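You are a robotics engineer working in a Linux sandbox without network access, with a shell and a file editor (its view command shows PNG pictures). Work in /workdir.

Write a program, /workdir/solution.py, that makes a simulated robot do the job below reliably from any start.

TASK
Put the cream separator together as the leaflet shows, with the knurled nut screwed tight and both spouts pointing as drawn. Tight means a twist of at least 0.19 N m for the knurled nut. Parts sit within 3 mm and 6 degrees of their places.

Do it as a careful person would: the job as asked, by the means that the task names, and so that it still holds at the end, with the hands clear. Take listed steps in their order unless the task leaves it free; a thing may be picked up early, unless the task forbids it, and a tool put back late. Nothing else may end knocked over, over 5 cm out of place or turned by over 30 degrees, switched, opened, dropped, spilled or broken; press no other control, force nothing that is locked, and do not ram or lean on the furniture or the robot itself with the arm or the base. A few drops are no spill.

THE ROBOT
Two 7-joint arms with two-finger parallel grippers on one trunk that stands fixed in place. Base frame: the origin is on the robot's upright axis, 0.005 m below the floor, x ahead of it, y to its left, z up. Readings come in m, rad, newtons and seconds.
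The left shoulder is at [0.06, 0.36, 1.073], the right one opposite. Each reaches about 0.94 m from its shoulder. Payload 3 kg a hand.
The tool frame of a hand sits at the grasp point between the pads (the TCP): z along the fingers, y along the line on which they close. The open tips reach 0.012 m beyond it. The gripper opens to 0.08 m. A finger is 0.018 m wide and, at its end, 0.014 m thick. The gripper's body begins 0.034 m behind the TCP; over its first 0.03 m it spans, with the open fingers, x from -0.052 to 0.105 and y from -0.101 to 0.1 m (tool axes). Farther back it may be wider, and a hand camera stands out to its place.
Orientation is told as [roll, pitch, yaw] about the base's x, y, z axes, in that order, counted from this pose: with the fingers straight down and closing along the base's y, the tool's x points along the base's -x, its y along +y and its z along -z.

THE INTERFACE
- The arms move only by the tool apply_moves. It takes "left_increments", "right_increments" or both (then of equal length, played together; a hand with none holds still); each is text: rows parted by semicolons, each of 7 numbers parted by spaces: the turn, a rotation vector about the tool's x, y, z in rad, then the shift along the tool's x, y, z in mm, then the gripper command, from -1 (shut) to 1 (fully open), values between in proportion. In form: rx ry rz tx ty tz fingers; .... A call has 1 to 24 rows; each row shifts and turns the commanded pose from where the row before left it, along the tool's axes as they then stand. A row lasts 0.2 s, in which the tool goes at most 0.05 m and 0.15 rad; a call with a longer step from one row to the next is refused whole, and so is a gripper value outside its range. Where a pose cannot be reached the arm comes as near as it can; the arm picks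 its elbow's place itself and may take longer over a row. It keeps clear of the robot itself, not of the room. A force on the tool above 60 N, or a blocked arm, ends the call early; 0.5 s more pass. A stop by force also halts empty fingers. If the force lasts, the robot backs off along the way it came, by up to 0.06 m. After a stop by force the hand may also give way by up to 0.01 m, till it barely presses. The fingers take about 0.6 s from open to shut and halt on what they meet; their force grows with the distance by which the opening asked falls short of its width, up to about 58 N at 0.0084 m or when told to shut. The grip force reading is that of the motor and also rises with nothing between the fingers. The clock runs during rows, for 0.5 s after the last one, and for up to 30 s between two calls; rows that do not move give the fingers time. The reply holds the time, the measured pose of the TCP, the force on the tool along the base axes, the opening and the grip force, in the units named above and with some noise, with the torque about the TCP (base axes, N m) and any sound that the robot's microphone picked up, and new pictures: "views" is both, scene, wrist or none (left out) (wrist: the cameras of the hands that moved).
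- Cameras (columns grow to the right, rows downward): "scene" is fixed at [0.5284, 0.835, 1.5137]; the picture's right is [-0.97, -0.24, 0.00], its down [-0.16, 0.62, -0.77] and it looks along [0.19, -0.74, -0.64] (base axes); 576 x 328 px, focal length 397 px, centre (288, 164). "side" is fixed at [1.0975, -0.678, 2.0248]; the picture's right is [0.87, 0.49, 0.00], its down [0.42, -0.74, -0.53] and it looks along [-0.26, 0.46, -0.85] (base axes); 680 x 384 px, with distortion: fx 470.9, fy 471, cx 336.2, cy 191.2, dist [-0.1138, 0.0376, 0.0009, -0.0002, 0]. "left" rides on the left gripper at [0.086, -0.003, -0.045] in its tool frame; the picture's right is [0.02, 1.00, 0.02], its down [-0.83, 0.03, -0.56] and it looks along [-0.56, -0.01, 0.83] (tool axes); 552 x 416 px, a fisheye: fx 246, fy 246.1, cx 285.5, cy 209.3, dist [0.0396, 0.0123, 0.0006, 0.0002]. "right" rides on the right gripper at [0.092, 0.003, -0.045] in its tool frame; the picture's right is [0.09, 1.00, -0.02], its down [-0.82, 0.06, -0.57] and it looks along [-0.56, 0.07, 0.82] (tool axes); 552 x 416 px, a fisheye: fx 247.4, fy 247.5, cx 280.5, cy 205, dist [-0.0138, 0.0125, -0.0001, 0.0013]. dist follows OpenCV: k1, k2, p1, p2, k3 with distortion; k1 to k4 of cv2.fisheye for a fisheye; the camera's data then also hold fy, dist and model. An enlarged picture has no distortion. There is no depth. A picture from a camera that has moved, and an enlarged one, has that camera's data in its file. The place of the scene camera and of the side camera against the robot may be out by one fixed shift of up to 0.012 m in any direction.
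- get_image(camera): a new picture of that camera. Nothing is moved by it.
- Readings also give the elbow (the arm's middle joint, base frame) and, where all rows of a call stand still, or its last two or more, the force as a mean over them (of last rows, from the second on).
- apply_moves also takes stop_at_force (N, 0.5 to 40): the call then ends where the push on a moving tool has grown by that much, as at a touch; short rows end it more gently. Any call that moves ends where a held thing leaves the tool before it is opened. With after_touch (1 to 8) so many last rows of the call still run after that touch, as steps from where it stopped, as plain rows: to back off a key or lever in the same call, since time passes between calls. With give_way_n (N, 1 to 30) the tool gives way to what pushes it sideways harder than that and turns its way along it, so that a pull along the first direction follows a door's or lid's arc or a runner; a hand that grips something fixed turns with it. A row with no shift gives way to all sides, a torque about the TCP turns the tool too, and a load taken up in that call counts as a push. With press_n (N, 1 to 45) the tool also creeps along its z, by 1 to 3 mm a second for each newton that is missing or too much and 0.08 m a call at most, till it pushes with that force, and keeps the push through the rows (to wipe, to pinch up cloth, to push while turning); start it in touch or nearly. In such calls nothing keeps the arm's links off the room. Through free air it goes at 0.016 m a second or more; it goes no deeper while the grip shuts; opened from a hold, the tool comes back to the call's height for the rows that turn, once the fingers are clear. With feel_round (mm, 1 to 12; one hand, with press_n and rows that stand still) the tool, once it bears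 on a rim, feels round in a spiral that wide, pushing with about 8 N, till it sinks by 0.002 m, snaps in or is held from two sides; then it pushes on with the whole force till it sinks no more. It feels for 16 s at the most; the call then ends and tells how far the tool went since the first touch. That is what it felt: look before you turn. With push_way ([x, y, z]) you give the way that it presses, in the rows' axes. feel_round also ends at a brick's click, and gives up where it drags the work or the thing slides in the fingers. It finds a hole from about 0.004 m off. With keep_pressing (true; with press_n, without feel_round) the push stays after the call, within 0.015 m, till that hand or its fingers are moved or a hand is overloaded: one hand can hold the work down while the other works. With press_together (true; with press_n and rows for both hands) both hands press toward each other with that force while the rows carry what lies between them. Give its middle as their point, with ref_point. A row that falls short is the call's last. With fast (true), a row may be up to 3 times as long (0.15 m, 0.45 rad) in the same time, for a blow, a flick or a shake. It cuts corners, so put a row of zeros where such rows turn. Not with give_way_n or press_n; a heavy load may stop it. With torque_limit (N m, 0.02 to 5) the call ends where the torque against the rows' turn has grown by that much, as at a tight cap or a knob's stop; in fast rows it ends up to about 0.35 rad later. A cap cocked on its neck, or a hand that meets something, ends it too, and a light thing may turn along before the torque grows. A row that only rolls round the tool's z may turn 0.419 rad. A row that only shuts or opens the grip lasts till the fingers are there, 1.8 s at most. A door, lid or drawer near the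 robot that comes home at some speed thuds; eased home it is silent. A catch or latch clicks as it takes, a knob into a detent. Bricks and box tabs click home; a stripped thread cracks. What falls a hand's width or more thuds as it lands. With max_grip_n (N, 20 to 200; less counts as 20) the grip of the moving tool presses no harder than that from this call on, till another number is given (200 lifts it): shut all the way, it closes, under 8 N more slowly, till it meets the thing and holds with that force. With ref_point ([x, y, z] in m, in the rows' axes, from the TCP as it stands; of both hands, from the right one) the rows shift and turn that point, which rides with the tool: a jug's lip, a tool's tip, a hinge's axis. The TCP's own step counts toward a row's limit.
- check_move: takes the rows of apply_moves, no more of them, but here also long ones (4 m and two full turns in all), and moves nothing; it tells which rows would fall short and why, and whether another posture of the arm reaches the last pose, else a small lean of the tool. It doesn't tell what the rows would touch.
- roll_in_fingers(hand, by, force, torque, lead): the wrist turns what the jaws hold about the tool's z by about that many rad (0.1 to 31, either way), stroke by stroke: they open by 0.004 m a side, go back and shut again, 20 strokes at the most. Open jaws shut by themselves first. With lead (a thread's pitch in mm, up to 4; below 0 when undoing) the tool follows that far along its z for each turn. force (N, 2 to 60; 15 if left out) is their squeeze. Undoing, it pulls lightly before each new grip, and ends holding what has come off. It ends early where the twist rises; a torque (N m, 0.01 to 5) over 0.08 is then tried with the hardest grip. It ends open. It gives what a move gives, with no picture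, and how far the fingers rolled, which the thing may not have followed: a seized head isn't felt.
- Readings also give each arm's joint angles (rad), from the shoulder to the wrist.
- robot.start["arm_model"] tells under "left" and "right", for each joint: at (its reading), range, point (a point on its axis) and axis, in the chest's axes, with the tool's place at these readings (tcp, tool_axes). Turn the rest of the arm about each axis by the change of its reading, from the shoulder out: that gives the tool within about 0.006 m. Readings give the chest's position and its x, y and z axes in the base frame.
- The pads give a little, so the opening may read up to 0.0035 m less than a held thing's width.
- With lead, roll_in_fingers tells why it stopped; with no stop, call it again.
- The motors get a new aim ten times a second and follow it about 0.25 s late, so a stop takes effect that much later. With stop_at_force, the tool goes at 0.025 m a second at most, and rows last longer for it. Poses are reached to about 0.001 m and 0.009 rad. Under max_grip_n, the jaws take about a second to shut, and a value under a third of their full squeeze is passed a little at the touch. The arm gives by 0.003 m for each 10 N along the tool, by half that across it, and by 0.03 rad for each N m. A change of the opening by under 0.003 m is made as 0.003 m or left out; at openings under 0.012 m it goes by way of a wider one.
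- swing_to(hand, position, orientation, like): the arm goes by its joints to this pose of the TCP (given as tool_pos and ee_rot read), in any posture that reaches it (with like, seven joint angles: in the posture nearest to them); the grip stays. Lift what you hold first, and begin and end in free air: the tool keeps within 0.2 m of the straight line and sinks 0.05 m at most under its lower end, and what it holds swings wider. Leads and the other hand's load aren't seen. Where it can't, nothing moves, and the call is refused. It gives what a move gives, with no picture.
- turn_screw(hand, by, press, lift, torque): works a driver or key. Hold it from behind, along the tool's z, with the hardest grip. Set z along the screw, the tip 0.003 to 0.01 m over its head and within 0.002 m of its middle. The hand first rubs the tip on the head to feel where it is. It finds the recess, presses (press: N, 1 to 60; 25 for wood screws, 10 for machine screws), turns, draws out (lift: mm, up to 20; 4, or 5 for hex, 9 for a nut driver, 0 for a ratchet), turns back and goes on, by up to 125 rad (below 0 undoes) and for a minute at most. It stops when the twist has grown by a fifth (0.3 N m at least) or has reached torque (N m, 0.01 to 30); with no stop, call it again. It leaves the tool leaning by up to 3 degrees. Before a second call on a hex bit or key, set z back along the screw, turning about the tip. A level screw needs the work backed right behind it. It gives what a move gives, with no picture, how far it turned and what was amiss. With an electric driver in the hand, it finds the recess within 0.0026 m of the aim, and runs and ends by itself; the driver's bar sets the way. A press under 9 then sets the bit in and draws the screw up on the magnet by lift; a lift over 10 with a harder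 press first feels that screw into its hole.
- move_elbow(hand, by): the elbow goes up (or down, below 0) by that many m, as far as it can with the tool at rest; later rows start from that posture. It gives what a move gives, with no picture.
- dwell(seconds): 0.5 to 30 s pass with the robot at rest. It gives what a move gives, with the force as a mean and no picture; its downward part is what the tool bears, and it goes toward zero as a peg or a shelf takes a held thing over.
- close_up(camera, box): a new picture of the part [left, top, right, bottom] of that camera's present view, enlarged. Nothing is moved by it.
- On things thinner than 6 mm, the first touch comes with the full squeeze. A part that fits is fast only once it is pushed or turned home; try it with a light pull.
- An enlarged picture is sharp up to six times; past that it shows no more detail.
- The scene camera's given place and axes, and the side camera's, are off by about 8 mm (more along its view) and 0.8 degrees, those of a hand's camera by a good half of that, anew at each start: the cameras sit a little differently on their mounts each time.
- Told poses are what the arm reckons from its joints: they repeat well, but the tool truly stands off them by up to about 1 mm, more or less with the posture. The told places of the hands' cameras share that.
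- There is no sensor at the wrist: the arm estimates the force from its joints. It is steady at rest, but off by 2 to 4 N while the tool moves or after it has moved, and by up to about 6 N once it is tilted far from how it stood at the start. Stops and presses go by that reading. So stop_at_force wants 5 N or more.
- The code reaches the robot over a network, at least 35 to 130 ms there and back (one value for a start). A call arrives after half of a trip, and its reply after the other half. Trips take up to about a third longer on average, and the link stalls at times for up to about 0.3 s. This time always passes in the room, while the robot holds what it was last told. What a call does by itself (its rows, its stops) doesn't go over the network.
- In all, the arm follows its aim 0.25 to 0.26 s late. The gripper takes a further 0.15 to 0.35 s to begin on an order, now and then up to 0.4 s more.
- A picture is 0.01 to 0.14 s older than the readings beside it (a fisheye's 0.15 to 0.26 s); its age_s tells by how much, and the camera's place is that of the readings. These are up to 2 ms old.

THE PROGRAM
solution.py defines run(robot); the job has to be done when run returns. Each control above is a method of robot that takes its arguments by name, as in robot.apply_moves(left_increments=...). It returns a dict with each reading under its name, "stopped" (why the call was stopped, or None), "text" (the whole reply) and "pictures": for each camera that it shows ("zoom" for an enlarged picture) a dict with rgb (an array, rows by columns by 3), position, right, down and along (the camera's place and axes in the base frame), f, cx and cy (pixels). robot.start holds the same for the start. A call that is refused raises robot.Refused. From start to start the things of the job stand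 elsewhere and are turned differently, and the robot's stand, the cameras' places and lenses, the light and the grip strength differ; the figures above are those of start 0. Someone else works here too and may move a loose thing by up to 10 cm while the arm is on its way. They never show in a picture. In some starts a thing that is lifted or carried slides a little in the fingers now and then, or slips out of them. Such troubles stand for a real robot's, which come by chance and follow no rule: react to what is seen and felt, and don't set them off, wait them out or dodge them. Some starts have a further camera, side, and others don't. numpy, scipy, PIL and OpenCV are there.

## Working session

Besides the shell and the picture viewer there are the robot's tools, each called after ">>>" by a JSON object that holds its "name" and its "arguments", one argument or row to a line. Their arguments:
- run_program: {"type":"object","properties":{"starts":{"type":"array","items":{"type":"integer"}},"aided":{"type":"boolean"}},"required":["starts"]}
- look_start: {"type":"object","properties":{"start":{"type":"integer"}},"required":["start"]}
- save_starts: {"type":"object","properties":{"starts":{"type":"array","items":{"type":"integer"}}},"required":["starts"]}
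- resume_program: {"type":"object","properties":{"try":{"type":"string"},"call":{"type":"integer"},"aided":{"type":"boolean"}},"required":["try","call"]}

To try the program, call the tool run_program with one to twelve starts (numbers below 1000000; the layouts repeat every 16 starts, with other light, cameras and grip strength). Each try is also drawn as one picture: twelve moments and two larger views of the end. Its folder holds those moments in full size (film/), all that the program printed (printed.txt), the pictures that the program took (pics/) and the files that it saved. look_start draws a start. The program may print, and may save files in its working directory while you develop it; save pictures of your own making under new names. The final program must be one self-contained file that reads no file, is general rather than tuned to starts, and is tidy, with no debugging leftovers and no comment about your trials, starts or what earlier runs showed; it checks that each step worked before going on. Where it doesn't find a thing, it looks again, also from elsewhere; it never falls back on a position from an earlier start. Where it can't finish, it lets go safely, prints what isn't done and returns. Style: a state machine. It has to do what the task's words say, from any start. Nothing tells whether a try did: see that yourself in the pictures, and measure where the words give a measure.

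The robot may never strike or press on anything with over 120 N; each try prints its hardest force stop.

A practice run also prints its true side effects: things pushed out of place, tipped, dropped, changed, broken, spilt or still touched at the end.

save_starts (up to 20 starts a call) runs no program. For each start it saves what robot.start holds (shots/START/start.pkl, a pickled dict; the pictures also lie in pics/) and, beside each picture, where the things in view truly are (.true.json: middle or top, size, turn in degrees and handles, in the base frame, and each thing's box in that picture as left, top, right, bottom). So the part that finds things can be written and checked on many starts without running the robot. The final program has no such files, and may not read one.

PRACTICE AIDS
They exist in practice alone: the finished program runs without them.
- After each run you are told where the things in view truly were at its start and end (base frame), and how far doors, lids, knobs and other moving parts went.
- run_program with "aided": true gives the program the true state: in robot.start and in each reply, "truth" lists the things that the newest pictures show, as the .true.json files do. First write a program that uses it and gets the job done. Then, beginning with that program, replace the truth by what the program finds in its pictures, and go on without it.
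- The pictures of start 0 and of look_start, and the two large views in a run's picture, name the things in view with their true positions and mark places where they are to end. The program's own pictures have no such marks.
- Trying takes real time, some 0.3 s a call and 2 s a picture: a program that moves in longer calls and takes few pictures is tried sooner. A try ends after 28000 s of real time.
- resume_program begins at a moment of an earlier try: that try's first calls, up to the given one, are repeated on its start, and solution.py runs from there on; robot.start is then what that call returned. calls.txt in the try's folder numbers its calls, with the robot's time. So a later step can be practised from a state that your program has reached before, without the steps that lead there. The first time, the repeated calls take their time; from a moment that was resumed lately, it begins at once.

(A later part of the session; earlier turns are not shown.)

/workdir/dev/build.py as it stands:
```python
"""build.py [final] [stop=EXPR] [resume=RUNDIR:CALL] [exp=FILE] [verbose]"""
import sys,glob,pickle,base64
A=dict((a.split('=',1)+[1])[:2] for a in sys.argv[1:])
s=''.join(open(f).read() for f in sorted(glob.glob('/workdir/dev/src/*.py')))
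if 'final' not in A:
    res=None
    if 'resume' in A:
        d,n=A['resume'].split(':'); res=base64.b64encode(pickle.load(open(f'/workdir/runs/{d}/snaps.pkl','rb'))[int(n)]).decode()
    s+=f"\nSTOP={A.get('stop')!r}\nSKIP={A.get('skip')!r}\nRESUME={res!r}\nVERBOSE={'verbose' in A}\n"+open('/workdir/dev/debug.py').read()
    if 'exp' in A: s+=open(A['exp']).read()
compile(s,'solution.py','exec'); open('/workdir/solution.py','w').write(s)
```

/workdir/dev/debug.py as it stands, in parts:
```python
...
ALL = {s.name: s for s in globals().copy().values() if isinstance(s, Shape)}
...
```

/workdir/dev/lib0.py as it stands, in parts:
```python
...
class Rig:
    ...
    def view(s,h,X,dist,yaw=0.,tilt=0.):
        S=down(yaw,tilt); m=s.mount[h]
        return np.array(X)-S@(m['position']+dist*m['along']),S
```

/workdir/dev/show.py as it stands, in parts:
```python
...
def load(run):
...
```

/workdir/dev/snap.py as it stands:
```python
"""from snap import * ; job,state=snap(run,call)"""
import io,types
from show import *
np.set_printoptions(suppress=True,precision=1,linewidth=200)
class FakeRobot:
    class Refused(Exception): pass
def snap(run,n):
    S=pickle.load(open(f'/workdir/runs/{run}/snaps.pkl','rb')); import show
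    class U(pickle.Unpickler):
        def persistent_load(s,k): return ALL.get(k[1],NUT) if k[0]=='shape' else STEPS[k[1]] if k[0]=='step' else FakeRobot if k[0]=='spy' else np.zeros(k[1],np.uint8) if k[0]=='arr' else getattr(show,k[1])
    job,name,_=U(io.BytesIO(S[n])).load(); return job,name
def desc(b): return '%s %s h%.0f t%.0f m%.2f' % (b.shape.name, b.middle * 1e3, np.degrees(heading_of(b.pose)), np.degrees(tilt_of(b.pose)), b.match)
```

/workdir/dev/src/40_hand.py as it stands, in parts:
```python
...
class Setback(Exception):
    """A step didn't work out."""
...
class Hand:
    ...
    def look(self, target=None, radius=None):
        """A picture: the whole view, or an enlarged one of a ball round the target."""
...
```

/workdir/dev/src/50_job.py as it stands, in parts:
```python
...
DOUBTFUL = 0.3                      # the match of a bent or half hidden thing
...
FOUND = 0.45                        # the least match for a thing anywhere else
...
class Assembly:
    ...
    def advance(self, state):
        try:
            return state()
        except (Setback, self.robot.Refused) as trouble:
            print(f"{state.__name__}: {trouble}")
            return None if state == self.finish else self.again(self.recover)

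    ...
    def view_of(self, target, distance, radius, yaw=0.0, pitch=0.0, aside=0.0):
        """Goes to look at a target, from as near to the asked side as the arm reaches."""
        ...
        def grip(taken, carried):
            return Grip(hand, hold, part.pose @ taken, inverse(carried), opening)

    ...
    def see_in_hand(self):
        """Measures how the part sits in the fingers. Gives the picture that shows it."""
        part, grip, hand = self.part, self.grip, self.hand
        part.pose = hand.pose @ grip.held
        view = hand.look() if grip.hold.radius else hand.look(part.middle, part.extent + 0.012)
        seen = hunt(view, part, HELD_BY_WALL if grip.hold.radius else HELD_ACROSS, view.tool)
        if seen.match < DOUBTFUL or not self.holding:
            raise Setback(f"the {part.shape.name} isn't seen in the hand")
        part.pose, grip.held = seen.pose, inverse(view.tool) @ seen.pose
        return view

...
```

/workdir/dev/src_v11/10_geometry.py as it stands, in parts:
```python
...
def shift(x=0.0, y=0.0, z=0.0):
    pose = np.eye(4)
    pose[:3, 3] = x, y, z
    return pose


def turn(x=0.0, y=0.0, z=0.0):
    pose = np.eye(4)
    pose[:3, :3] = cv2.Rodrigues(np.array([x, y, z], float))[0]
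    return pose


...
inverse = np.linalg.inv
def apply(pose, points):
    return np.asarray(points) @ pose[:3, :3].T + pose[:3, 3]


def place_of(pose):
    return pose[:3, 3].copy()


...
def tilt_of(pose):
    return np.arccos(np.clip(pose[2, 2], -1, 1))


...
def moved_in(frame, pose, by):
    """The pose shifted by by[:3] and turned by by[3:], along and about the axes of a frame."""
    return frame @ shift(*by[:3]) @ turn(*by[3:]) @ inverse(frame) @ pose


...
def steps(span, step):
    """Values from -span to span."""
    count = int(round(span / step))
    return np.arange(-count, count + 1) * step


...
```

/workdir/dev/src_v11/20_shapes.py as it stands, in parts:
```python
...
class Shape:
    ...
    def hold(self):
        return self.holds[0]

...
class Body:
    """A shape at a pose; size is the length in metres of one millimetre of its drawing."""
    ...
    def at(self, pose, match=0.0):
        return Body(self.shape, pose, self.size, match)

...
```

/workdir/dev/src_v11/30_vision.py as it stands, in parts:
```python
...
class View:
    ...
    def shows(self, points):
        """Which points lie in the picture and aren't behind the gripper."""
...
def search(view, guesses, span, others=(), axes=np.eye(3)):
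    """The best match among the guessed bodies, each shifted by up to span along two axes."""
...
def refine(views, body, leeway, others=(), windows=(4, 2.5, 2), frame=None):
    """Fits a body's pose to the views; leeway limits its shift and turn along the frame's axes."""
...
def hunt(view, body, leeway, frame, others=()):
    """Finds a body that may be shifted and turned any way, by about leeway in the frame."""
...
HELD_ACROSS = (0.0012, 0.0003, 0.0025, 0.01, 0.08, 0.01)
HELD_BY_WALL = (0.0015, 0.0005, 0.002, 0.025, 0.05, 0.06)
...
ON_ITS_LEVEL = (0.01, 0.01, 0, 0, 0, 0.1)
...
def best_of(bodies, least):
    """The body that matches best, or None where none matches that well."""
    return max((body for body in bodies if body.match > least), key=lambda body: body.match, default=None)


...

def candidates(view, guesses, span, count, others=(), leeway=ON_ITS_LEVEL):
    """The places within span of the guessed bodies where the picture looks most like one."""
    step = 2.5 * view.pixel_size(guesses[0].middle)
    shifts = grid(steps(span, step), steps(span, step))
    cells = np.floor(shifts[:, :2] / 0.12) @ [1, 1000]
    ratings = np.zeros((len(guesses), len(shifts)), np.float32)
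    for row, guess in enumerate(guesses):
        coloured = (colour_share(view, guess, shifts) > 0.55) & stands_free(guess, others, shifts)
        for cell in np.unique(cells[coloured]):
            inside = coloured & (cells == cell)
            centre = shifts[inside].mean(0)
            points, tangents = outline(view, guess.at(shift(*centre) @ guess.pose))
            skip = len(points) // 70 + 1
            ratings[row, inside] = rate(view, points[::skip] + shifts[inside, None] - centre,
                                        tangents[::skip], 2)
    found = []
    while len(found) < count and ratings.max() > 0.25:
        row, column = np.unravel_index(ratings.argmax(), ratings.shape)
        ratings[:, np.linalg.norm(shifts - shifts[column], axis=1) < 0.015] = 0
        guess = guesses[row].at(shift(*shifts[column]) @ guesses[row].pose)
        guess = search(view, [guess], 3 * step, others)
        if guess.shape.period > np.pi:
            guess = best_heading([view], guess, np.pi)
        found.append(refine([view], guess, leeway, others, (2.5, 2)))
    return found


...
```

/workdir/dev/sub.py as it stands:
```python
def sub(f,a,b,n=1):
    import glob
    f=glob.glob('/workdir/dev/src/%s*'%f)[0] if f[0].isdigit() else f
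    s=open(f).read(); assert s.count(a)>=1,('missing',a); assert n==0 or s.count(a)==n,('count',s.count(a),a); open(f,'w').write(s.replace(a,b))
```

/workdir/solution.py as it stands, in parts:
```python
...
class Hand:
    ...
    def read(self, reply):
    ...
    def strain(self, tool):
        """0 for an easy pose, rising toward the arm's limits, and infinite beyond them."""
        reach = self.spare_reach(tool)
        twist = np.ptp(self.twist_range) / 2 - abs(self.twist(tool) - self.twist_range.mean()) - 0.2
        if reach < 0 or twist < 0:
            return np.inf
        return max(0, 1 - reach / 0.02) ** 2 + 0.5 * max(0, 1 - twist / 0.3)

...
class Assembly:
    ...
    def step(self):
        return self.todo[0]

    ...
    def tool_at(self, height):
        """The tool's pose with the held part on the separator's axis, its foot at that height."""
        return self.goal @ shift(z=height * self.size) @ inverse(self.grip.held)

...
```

```bash
cd /workdir/dev; python3 - <<'EOF'
from sub import sub
sub('30','''        found.append(refine([view], guess, leeway, others, (2.5, 2)))
    return found''','''        found.append(refine([view], guess, ON_ITS_LEVEL, others, (2.5, 2)))
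    return [body.at(body.pose, body.match * min(1, 2 * view.shows(body.points).mean())) for body in found]''')
sub('30','''def candidates(view, guesses, span, count, others=(), leeway=ON_ITS_LEVEL):
    """The places within span of the guessed bodies where the picture looks most like one."""
''','''def candidates(view, guesses, span, count, others=()):
    """The places within span of the guessed bodies where the picture looks most like one.

    A find that lies mostly outside the picture counts for less.
    """
''')
sub('50','''        if seen.match < DOUBTFUL or not self.holding:
            raise Setback(f"the {part.shape.name} isn't seen in the hand")
''','''        if seen.match < FOUND and self.holding:             # it may have slid and swung a long way
            wide = hand.look(part.middle, part.extent + 0.04)
            swung = [part.at(wide.tool @ turn(y=angle) @ grip.held) for angle in steps(1.2, 0.08)]
            slid = search(wide, swung, 0.03, axes=wide.tool[:3, [0, 2, 1]])
            seen = best_of([hunt(wide, slid, HELD_BY_WALL, wide.tool)], FOUND) or seen
        if seen.match < DOUBTFUL or not self.holding:
            raise Setback(f"the {part.shape.name} isn't seen in the hand")
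''')
EOF
grep -n "candidates(" src/*; python3 - <<'EOF'
from snap import *
import time,re
V=load('086_start84')
def test(r):
    v=view_of(r); part=Body(ALL[r['part'][0]],v.tool@r['held'],r['size']); t0=time.time()
    swung = [part.at(v.tool @ turn(y=angle) @ r['held']) for angle in steps(1.2, 0.08)]
    slid = search(v, swung, 0.03, axes=v.tool[:3, [0, 2, 1]]); s=hunt(v, slid, HELD_BY_WALL, v.tool)
    T=min([t for t in r['truth'] if t['name']==part.shape.name],key=lambda t:np.linalg.norm(t['centre']-part.middle),default=None)
    print(r['n'],'was %.2f'%r['fits'][0][3],desc(s),T and ((T['centre']-s.middle)*1e3,T['tilt']),round(time.time()-t0))
for r in V:
    if r['n'] in(84,87,90): test(r)
for d in sorted(glob.glob('/workdir/runs/0[5-8]*/views.pkl')):
    W=pickle.load(open(d,'rb'))
    ns=[r['n'] for r in W if r['state']=='line_up' and r['fits'] and r['fits'][0][0]==r['part'][0] and r['fits'][0][3]<0.45]
    if ns and 'start84' not in d:
        for r in load(d.split('/')[3]):
            if r['n'] in ns and 'file' in r: print(d.split('/')[3],end=' '); test(r)
EOF
```

```text
src/30_vision.py:325:def candidates(view, guesses, span, count, others=()):
src/50_job.py:200:                     for body in candidates(view, [Body(BASE, standing(spot), size)], 0.3, 1)]
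src/50_job.py:257:                            for body in candidates(view, [Body(PLAN, sheet, size)], 0.2, 1)], 0.25)
src/50_job.py:287:                    found += candidates(view, upright(guess), 0.22, 8 if shape in LEVELS else 2, self.built)
src/50_job.py:371:        found = candidates(view, guesses, 0.2, 12, self.built + self.loose)
84 was -0.00 bowl bottom [734.7 -52.2 869. ] h13 t21 m0.30 (array([ -0.7,   4.2, -18. ]), 34) 1
87 was -0.00 bowl bottom [734.6 -47.7 850.7] h21 t35 m0.73 (array([ 0.4, -0.3,  0.3]), 35) 1
90 was -0.01 bowl bottom [735.1 -51.1 870.8] h18 t20 m0.27 (array([ -0.1,   4.1, -19.8]), 35) 1
051_start29 364 was 0.38 cream spout [704.4 -85.6 937.9] h-128 t1 m0.69 (array([-21.4, -27.4,   0.1]), 1) 2
051_start29 407 was 0.39 float [704.6 -87.2 976.9] h-8 t1 m0.61 (array([ 0.4, -0.8, -0.9]), 0) 1
052_start30 396 was 0.32 cream spout [ 702.9 -158.3  926. ] h-132 t1 m0.69 (array([-22.9, -24.7,  -0. ]), 1) 2
052_start30 470 was 0.40 milk tank [ 699.4 -159.  1036.1] h-28 t1 m0.68 (array([-0.4,  0. , -0.1]), 1) 1
052_start30 492 was 0.40 tap plug [ 709.1 -150.4 1064.3] h83 t60 m0.35 (array([-5.1, -9.6, -1.3]), 1) 1
052_start31 261 was 0.00 knurled nut [713.3  72.2 946. ] h10 t17 m0.45 (array([ -6.3, -17.2, -18. ]), 0) 0
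052_start34 299 was 0.45 knurled nut [711.1  98.2 934.7] h32 t0 m0.55 (array([-0.1,  0.8,  0.3]), 0) 0
052_start34 369 was 0.35 cream spout [712.3  97.8 950. ] h-142 t1 m0.63 (array([-28.3, -22.8,  -0. ]), 2) 2
052_start38 363 was 0.25 float [745.   -4.7 959.5] h1 t1 m0.71 (array([ 1. , -0.3, -0.5]), 0) 0
052_start39 299 was 0.39 milk spout [ 733.8 -116.8  931.3] h107 t1 m0.67 (array([-8.8, 30.8, -0.3]), 1) 2
052_start40 394 was 0.32 float [724.7  -2.6 987.3] h-11 t1 m0.41 (array([ 0.3,  0.6, -0.3]), 0) 1
052_start40 430 was 0.41 milk tank [ 720.7   -3.  1067.6] h-16 t0 m0.65 (array([-0.7,  1. , -0.6]), 0) 1
052_start41 247 was -0.02 knurled nut [715.   95.4 912.3] h70 t1 m0.61 (array([ 0. , -0.4, -0.3]), 0) 0
052_start42 343 was 0.41 milk spout [ 752.1 -123.   942.6] h121 t0 m0.61 (array([-17.1,  32. ,   0.4]), 0) 2
052_start42 406 was 0.28 float chamber [ 754. -123.  939.] h-18 t3 m0.63 (array([-0.,  0., -0.]), 3) 2
054_start44 1237 was 0.19 float [708.5 -89.9 965.5] h-9 t1 m0.62 (array([ 0.5, -0.1, -0.5]), 0) 1
054_start44 1279 was 0.33 milk tank [ 706.9  -83.  1037.8] h-9 t1 m0.61 (array([ 0.1,  1. , -0.8]), 1) 2
054_start45 730 was 0.11 cone disc [730.9 -96.9 946.1] h170 t18 m0.37 (array([-25.9,   8.9, -31.1]), 180) 1
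054_start45 733 was 0.22 cone disc [741.7 -97.8 939.8] h-174 t20 m0.35 (array([-35.7,   9.8, -25.8]), 180) 1
054_start46 484 was 0.38 milk spout [ 704.  -158.1  931.2] h111 t1 m0.67 (array([-12. ,  31.1,  -0.2]), 1) 3
056_start50 309 was 0.28 knurled nut [711.8  98.8 936.6] h32 t1 m0.61 (array([-0.8,  0.2,  0.4]), 0) 0
056_start50 376 was 0.29 cream spout [710.5  98.4 950.9] h-140 t3 m0.67 (array([-27.5, -24.4,   0.1]), 3) 2
056_start50 402 was 0.32 cream spout [710.3  98.1 949.6] h-111 t1 m0.66 (array([-11.3, -34.1,   0.4]), 1) 2
056_start51 347 was 0.06 float [724.7 -47.6 965.8] h7 t0 m0.60 (array([ 0.3, -0.4, -0.8]), 0) 0
056_start51 369 was 0.33 milk tank [ 721.1  -45.1 1036.2] h-31 t1 m0.70 (array([ 0.9,  0.1, -1.2]), 0) 1
056_start51 451 was 0.19 tap plug [ 728.9  -45.4 1061.4] h27 t10 m0.66 (array([ 0.1, -0.6, -0.4]), 10) 1
056_start52 452 was 0.43 milk tank [ 724.8  -37.  1020. ] h-19 t1 m0.63 (array([ 0.2,  1. , -2. ]), 1) 1
056_start53 275 was 0.28 knurled nut [ 677.1 -190.7  911.6] h24 t0 m0.60 (array([0.9, 0.7, 0.4]), 0) 0
056_start54 332 was 0.30 cream spout [723.1 -28.8 916.5] h-109 t20 m0.59 (array([ 7.9, -1.2, 10.5]), 5) 2
056_start55 243 was 0.26 cone disc [ 727.6 -134.9  905.6] h2 t1 m0.47 (array([ 6.4, 14.9,  6.4]), 2) 1
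059_start55 424 was 0.18 float [ 733.  -121.9  960.8] h-146 t1 m0.57 (array([ 0. , -0.1,  0.2]), 0) 0
059_start55 447 was 0.37 milk tank [ 734.6 -115.9 1034.1] h-13 t0 m0.65 (array([ 0.4, -0.1, -0.1]), 0) 1
059_start57 433 was 0.41 milk tank [ 712.3   94.2 1033. ] h-40 t1 m0.67 (array([ 0.7, -0.2,  0. ]), 1) 1
059_start58 399 was 0.26 milk tank [ 749.9 -127.1 1056.8] h-28 t0 m0.68 (array([ 0.1,  0.1, -0.8]), 0) 1
059_start59 327 was 0.41 cream spout [707.   37.7 950. ] h-118 t1 m0.69 (array([-17. , -31.7,   0. ]), 1) 2
059_start59 367 was 0.40 float [706.   35.9 990.5] h3 t1 m0.53 (array([ 1. ,  0.1, -0.5]), 0) 1
059_start60 272 was 0.37 knurled nut [708.4 -88.7 917.8] h16 t1 m0.61 (array([-0.4, -0.3,  0.2]), 0) 0
059_start60 326 was 0.22 cream spout [706.8 -88.2 932. ] h-129 t3 m0.68 (array([-20.8, -25.8,   1. ]), 3) 2
059_start62 81 was 0.28 bowl bottom [ 702.1 -160.3  884.7] h-12 t0 m0.69 (array([0.9, 0.3, 1.3]), 0) 1
059_start63 281 was 0.39 milk spout [705.1  53.  949.6] h127 t1 m0.64 (array([-21.1,  28. ,   0.4]), 0) 2
059_start65 324 was 0.44 knurled nut [744.8  18.1 933.4] h22 t1 m0.60 (array([ 1.2, -0.1, -0.4]), 0) 0
059_start65 354 was 0.26 milk spout [746.4  14.3 947.6] h114 t6 m0.46 (array([-16.4,  35.7,   8.4]), 3) 3
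059_start66 266 was 0.12 knurled nut [712.   99.6 935.3] h28 t1 m0.51 (array([ 0. ,  0.4, -0.3]), 0) 0
059_start66 350 was 0.18 cream spout [712.7  99.2 953.7] h-141 t4 m0.68 (array([-28.7, -22.2,  -1.7]), 3) 2
059_start67 278 was 0.12 knurled nut [724.9 -47.4 915.9] h19 t0 m0.65 (array([0.1, 0.4, 0.1]), 0) 0
059_start67 310 was 0.40 milk spout [725.4 -46.3 936.5] h119 t2 m0.66 (array([-16.4,  27.3,  -0.5]), 2) 3
063_start61 276 was 0.10 cone disc [705.2 -87.  927.6] h38 t0 m0.63 (array([-1.2, -0. , -0.6]), 0) 1
063_start61 445 was 0.20 float [706.6 -84.3 975.9] h-7 t1 m0.60 (array([ 0.4, -0.7,  0.1]), 0) 1
063_start61 467 was 0.23 milk tank [ 713.7  -83.3 1053.2] h-21 t0 m0.67 (array([-0.7, -0.7, -0.2]), 0) 1
065_start69 392 was 0.26 milk tank [ 675.2 -191.  1029.8] h-27 t0 m0.59 (array([ 0.8,  0. , -1.8]), 0) 1
065_start69 419 was 0.38 tap plug [ 680.5 -190.5 1047.4] h-105 t1 m0.70 (array([ 0.5, -0.5, -0.4]), 0) 1
065_start70 394 was 0.28 cream spout [728.8  -9.4 926.7] h-122 t18 m0.44 (array([  0.2, -20.6,  -1.7]), 6) 2
065_start71 414 was 0.37 cream spout [ 734.6 -119.7  923.5] h-136 t1 m0.70 (array([-23.6, -23.3,   0.5]), 1) 1
065_start72 284 was 0.38 knurled nut [724.9  -2.1 930.2] h29 t0 m0.51 (array([0.1, 0.1, 0.8]), 0) 0
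065_start72 387 was 0.21 float [724.9  -0.6 986.4] h0 t1 m0.39 (array([ 0.1, -0.4, -0.4]), 0) 1
065_start72 409 was 0.33 milk tank [ 730.9   -1.2 1066.5] h-31 t0 m0.63 (array([-0.9,  0.2, -0.5]), 0) 1
065_start73 362 was 0.30 milk spout [715.8  95.8 932.2] h125 t2 m0.69 (array([-20.8,  26.2,  -1.2]), 2) 2
065_start73 380 was 0.29 cream spout [717.4  96.3 925.6] h-114 t2 m0.70 (array([-13.4, -30.3,  -1.6]), 2) 2
065_start73 419 was 0.40 float [716.2  95.7 962.5] h-20 t1 m0.50 (array([-0.2, -0.7, -1.5]), 0) 1
065_start74 289 was 0.36 milk spout [ 751.8 -123.1  944.9] h120 t1 m0.67 (array([-16.8,  31.1,   0.1]), 1) 2
072_start76 340 was 0.25 cream spout [706.7 -88.  928.9] h-128 t2 m0.62 (array([-20.7, -26. ,   1.1]), 2) 2
072_start76 408 was 0.35 milk tank [ 701.9  -88.9 1034.9] h-23 t0 m0.71 (array([ 0.1,  0.9, -0.9]), 1) 1
072_start78 316 was 0.33 cream spout [ 704.8 -158.   925.8] h-135 t1 m0.68 (array([-23.8, -24. ,  -0.8]), 1) 2
072_start79 388 was 0.29 milk tank [ 704.2   52.8 1056.8] h-25 t1 m0.70 (array([-0.2,  0.2, -1.8]), 1) 1
072_start80 322 was 0.11 knurled nut [736.2 -25.4 893.5] h18 t8 m0.27 (array([-12.2,  22.4,  27.5]), 7) 0
072_start80 376 was 0.37 cream spout [723.5  -4.5 933.6] h-123 t1 m0.66 (array([-17.5, -29.5,   0.4]), 1) 2
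072_start80 462 was 0.33 tap plug [ 725.     8.  1087.1] h87 t63 m0.35 (array([ -0. , -12. , -13.1]), 1) 1
072_start81 239 was 0.00 bowl hood [739.1  16.5 938.1] h16 t1 m0.45 (array([ 4.9,  1.5, 15.9]), 0) 1
072_start81 373 was 0.33 milk tank [ 740.    20.4 1066. ] h-16 t1 m0.66 (array([ 0. , -0.4, -1. ]), 1) 1
072_start83 268 was 0.05 knurled nut [725.3 -48.2 917. ] h18 t0 m0.65 (array([-0.3,  0.2, -0. ]), 1) 0
076_start72 103 was 0.41 bowl bottom [725.5  -2.6 899.5] h14 t0 m0.70 (array([-0.5,  0.6,  1.5]), 0) 1
086_start85 286 was 0.09 knurled nut [ 679.6 -192.5  912.1] h26 t0 m0.50 (array([0.4, 0.5, 0.9]), 0) 0
086_start85 342 was 0.40 cream spout [ 677.6 -193.8  924.6] h-135 t3 m0.66 (array([-21.6, -22.2,   1.4]), 2) 2
086_start86 292 was 0.01 knurled nut [745.3  -3.8 912.9] h15 t0 m0.70 (array([-0.3, -0.2, -0.9]), 0) 0
086_start86 426 was 0.18 cream spout [719.8 -23.9 924.4] h-121 t16 m0.57 (array([10.2, -7.1,  6.6]), 13) 2
086_start88 255 was 0.36 knurled nut [725.3  -1.  930.2] h29 t0 m0.51 (array([-0.3, -0. , -0.2]), 1) 0
086_start88 353 was 0.19 float [725.8  -2.2 985.3] h-21 t1 m0.45 (array([-0.8, -0.8,  0.7]), 0) 1
086_start88 375 was 0.24 milk tank [ 732.4   -3.9 1065.3] h-34 t0 m0.62 (array([-0.4,  0.9, -0.3]), 0) 1
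086_start90 264 was 0.43 knurled nut [ 755.3 -123.5  923.3] h18 t0 m0.56 (array([-0.3,  0.5, -0.3]), 0) 0
086_start90 291 was 0.38 milk spout [ 754.4 -122.6  945.6] h119 t2 m0.68 (array([-17.4,  32.6,  -1.6]), 2) 2
086_start90 377 was 0.38 milk tank [ 756.7 -119.  1056.3] h-27 t1 m0.65 (array([ 1.3,  1. , -1.3]), 1) 1
086_start91 268 was 0.06 knurled nut [710.9  34.5 946.6] h31 t55 m0.24 (array([ -2.9,   1.5, -10.6]), 1) 1
086_start91 439 was 0.04 float [708.3  35.8 990.4] h-25 t2 m0.49 (array([ 0.7,  0.2, -0.4]), 0) 1
```

```bash
cd /workdir/dev; python3 - <<'EOF'
from sub import sub
sub('50','''        if seen.match < FOUND and self.holding:             # it may have slid and swung a long way
            wide = hand.look(part.middle, part.extent + 0.04)
            swung = [part.at(wide.tool @ turn(y=angle) @ grip.held) for angle in steps(1.2, 0.08)]
            slid = search(wide, swung, 0.03, axes=wide.tool[:3, [0, 2, 1]])
            seen = best_of([hunt(wide, slid, HELD_BY_WALL, wide.tool)], FOUND) or seen
''','''        if seen.match < DOUBTFUL and self.holding and not grip.hold.radius:
            seen = best_of(swung(hand.look(part.middle, part.extent + 0.04), part), 0.55) or seen
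''')
sub('30','''def on_level(view, body, level):''','''def swung(view, body):
    """Fits of a held body that may have slid and swung a long way between the pads."""
    guesses = [body.at(moved_in(view.tool, body.pose, (0, 0, 0.01, 0, angle, 0))) for angle in steps(0.9, 0.075)]
    return [refine([view], search(view, [guess], 0.02, axes=view.tool[:3, [0, 2, 1]]),
                   np.multiply(HELD_ACROSS, 2), (), (10, 6, 3, 2), view.tool) for guess in guesses]


def on_level(view, body, level):''')
EOF
grep -n "def moved_in" -A4 src/10_geometry.py; python3 - <<'EOF'
from snap import *
import time,re
V=load('086_start84')
def test(r):
    v=view_of(r); part=Body(ALL[r['part'][0]],v.tool@r['held'],r['size']); t0=time.time()
    s=best_of(swung(v,part),-1)
    T=min([t for t in r['truth'] if t['name']==part.shape.name],key=lambda t:np.linalg.norm(t['centre']-part.middle),default=None)
    print(r['n'],desc(s),T and ((T['centre']-s.middle)*1e3,T['tilt']),round(time.time()-t0))
for r in V:
    if r['n'] in(84,87,90): test(r)
EOF
```

```text
73:def moved_in(frame, pose, by):
74-    """The pose shifted by by[:3] and turned by by[3:], along and about the axes of a frame."""
75-    return frame @ shift(*by[:3]) @ turn(*by[3:]) @ inverse(frame) @ pose
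76-
77-
84 bowl bottom [734.3 -54.9 861. ] h10 t4 m0.26 (array([ -0.3,   6.9, -10. ]), 34) 1
87 bowl bottom [733.9 -52.3 864. ] h14 t38 m0.26 (array([  1.1,   4.3, -13. ]), 35) 1
90 bowl bottom [732.9 -49.5 861.3] h15 t40 m0.26 (array([  2.1,   2.5, -10.3]), 35) 1
```

```bash
cd /workdir/dev; python3 - <<'EOF'
from snap import *
import time,re
V=load('086_start84')
r=[r for r in V if r['n']==87][0]
v=view_of(r); part=Body(ALL[r['part'][0]],v.tool@r['held'],r['size'])
sw = [part.at(v.tool @ turn(y=angle) @ r['held']) for angle in steps(1.2, 0.08)]
slid = search(v, sw, 0.03, axes=v.tool[:3, [0, 2, 1]]); s=hunt(v, slid, HELD_BY_WALL, v.tool)
H=inverse(v.tool)@s.pose
print(place_of(H)*1e3,H[:3,2]*100,place_of(r['held'])*1e3,r['held'][:3,2]*100, apply(H,(0,0,74*s.size))*1e3)
EOF
```

```text
[36.8 -6.  63.4] [-57.    9.1 -81.6] [-0.  -0.  47.5] [  -0.   -0. -100.] [-3.4  0.4  5.9]
```

```bash
cd /workdir/dev; python3 - <<'EOF'
from sub import sub
sub('30','''    guesses = [body.at(moved_in(view.tool, body.pose, (0, 0, 0.01, 0, angle, 0))) for angle in steps(0.9, 0.075)]
    return [refine([view], search(view, [guess], 0.02, axes=view.tool[:3, [0, 2, 1]]),
                   np.multiply(HELD_ACROSS, 2), (), (10, 6, 3, 2), view.tool) for guess in guesses]
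''','''    held = inverse(view.tool) @ body.pose
    return [hunt(view, body.at(view.tool @ turn(y=angle) @ shift(z=slide) @ held), HELD_BY_WALL, view.tool)
            for angle, slide in product(steps(0.6, 0.3), (0.01, 0.025))]
''')
EOF
python3 - <<'EOF'
from snap import *
import time,re
V=load('086_start84')
def test(r):
    v=view_of(r); part=Body(ALL[r['part'][0]],v.tool@r['held'],r['size']); t0=time.time()
    F=swung(v,part); s=best_of(F,-1)
    T=min([t for t in r['truth'] if t['name']==part.shape.name],key=lambda t:np.linalg.norm(t['centre']-part.middle),default=None)
    print(r['n'],desc(s),T and ((T['centre']-s.middle)*1e3,T['tilt']),round(time.time()-t0),[int(100*f.match) for f in F])
for r in V:
    if r['n'] in(84,87,90): test(r)
EOF
```

```text
84 bowl bottom [734.1 -47.7 851. ] h20 t34 m0.75 (array([-0.1, -0.3, -0. ]), 34) 5 [11, 16, 29, 25, 28, 75, 31, 74, 75, 75]
87 bowl bottom [734.6 -47.6 850.7] h17 t35 m0.75 (array([ 0.4, -0.4,  0.3]), 35) 5 [12, 15, 28, 29, 25, 73, 29, 74, 74, 74]
90 bowl bottom [734.2 -47.4 850.6] h19 t35 m0.75 (array([0.8, 0.4, 0.4]), 35) 4 [13, 11, 28, 26, 28, 28, 27, 74, 74, 74]
```

```bash
cd /workdir/dev; python3 - <<'EOF'
from sub import sub
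sub('50','''        return self.set_down if hand.strain(self.tool_at(self.step.seat)) == np.inf else self.lower
''','''        if tilt_of(self.part.pose) > 0.35 or hand.strain(self.tool_at(self.step.seat)) == np.inf:
            return self.set_down
        return self.lower
''')
sub('50','''BASE_VIEWS = [(0.34, 0, 0.3, 0), (0.21, 1.3, 0, 0), (0.3, 0.7, -0.3, 0), (0.2, 0.2, -0.15, 0.1),
              (0.18, 0, 0, 0), (0.2, -0.2, -0.15, -0.1), (0.3, -0.7, -0.3, 0), (0.21, -1.3, 0, 0)]
''','''BASE_VIEWS = [                      # a hand camera's distance, yaw, pitch and offset to the side
    (0.34, 0, 0.3, 0), (0.21, 1.3, 0, 0), (0.3, 0.7, -0.3, 0), (0.2, 0.2, -0.15, 0.1),
    (0.18, 0, 0, 0), (0.2, -0.2, -0.15, -0.1), (0.3, -0.7, -0.3, 0), (0.21, -1.3, 0, 0)]
''')
EOF
cat src/10_geometry.py; python3 build.py final; awk '{l=length($0); if(l>120)a++; if(l>110)b++; if(l>100)c++} END{print a,b,c,NR}' ../solution.py; python3 - <<'EOF'
import ast,re
s=open('/workdir/solution.py').read(); t=ast.parse(s)
names=set()
for n in ast.walk(t):
    if isinstance(n,(ast.FunctionDef,ast.ClassDef)): names.add(n.name)
    if isinstance(n,ast.Name) and isinstance(n.ctx,ast.Store): names.add(n.id)
    if isinstance(n,ast.Attribute) and isinstance(n.ctx,ast.Store): names.add(n.attr)
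    if isinstance(n,ast.alias): names.add(n.asname or n.name)
print([n for n in names if len(re.findall(r'\b%s\b'%n,s))<2])
for f in ast.walk(t):
    if isinstance(f,ast.FunctionDef):
        st={n.id for n in ast.walk(f) if isinstance(n,ast.Name) and isinstance(n.ctx,ast.Store)}|{a.arg for a in f.args.args}
        ld={n.id for n in ast.walk(f) if isinstance(n,ast.Name) and isinstance(n.ctx,ast.Load)}
        if st-ld-{'_','self'}: print(f.name,st-ld-{'_','self'})
EOF
```

```text
"""Puts the cream separator together as its leaflet shows.

The parts are found by matching their outlines to the edges in the hand cameras' pictures. A state
machine (class Assembly) takes them one by one: find, grip, carry, line up, seat, let go, check.
Lengths are in metres and poses are 4x4 matrices; only the drawings of the parts are in millimetres.
"""
import time
from contextlib import suppress
from copy import deepcopy
from dataclasses import dataclass, field
from functools import cached_property
from itertools import chain, product

import cv2
import numpy as np
from scipy.spatial import Delaunay, KDTree
from scipy.spatial.transform import Rotation

MM = 0.001
UP = np.array([0.0, 0.0, 1.0])


# ---------------------------------------------------------------------------------------------
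# Poses
# ---------------------------------------------------------------------------------------------

def shift(x=0.0, y=0.0, z=0.0):
    pose = np.eye(4)
    pose[:3, 3] = x, y, z
    return pose


def turn(x=0.0, y=0.0, z=0.0):
    pose = np.eye(4)
    pose[:3, :3] = cv2.Rodrigues(np.array([x, y, z], float))[0]
    return pose


FINGERS_DOWN = np.diag([-1.0, 1.0, -1.0, 1.0])
inverse = np.linalg.inv


def apply(pose, points):
    return np.asarray(points) @ pose[:3, :3].T + pose[:3, 3]


def place_of(pose):
    return pose[:3, 3].copy()


def turn_of(pose):
    return Rotation.from_matrix(pose[:3, :3]).as_rotvec()


def heading_of(pose):
    return np.arctan2(pose[1, 0], pose[0, 0])


def tilt_of(pose):
    return np.arccos(np.clip(pose[2, 2], -1, 1))


def standing(place, heading=0.0):
    return shift(*place) @ turn(z=heading)


def nudged(pose, by, about=None):
    """The pose shifted by by[:3] and turned by by[3:] about a point, all in the base's axes."""
    about = place_of(pose) if about is None else about
    return shift(*(about + by[:3])) @ turn(*by[3:]) @ shift(*-about) @ pose


def moved_in(frame, pose, by):
    """The pose shifted by by[:3] and turned by by[3:], along and about the axes of a frame."""
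    return frame @ shift(*by[:3]) @ turn(*by[3:]) @ inverse(frame) @ pose


def between(first, second, share):
    step = np.r_[place_of(second) - place_of(first), turn_of(second @ inverse(first))]
    return nudged(first, share * step)


def apart(first, second):
    """The distance of two poses as seen from above."""
    return np.linalg.norm(first[:2, 3] - second[:2, 3])


def wrapped(angle, period=2 * np.pi):
    return (angle + period / 2) % period - period / 2


def unit(vectors):
    return vectors / (np.linalg.norm(vectors, axis=-1, keepdims=True) + 1e-12)


def steps(span, step):
    """Values from -span to span."""
    count = int(round(span / step))
    return np.arange(-count, count + 1) * step


def grid(xs, ys, zs=(0.0,)):
    return np.stack(np.meshgrid(xs, ys, zs, indexing="ij"), -1).reshape(-1, 3)


 7 56 2105
[]
```

```bash
cd /workdir/dev; awk 'length($0)>118{print FILENAME": "$0}' src/*; grep -l Traceback ../runs/0[5-9]*/log.txt
```

```text
(no output)
```

```bash
cd /workdir/dev; python3 - <<'EOF'
from sub import sub
sub('50','''    def advance(self, state):
        try:
            return state()
        except (Setback, self.robot.Refused) as trouble:
''','''    def advance(self, state):
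        """Runs a state. A refused call, or a fit that breaks down, counts as a setback too."""
        try:
            return state()
        except (Setback, self.robot.Refused, ValueError, IndexError, cv2.error) as trouble:
''')
EOF
cp -r src src_v12; python3 build.py
```

```text
(no output)
```

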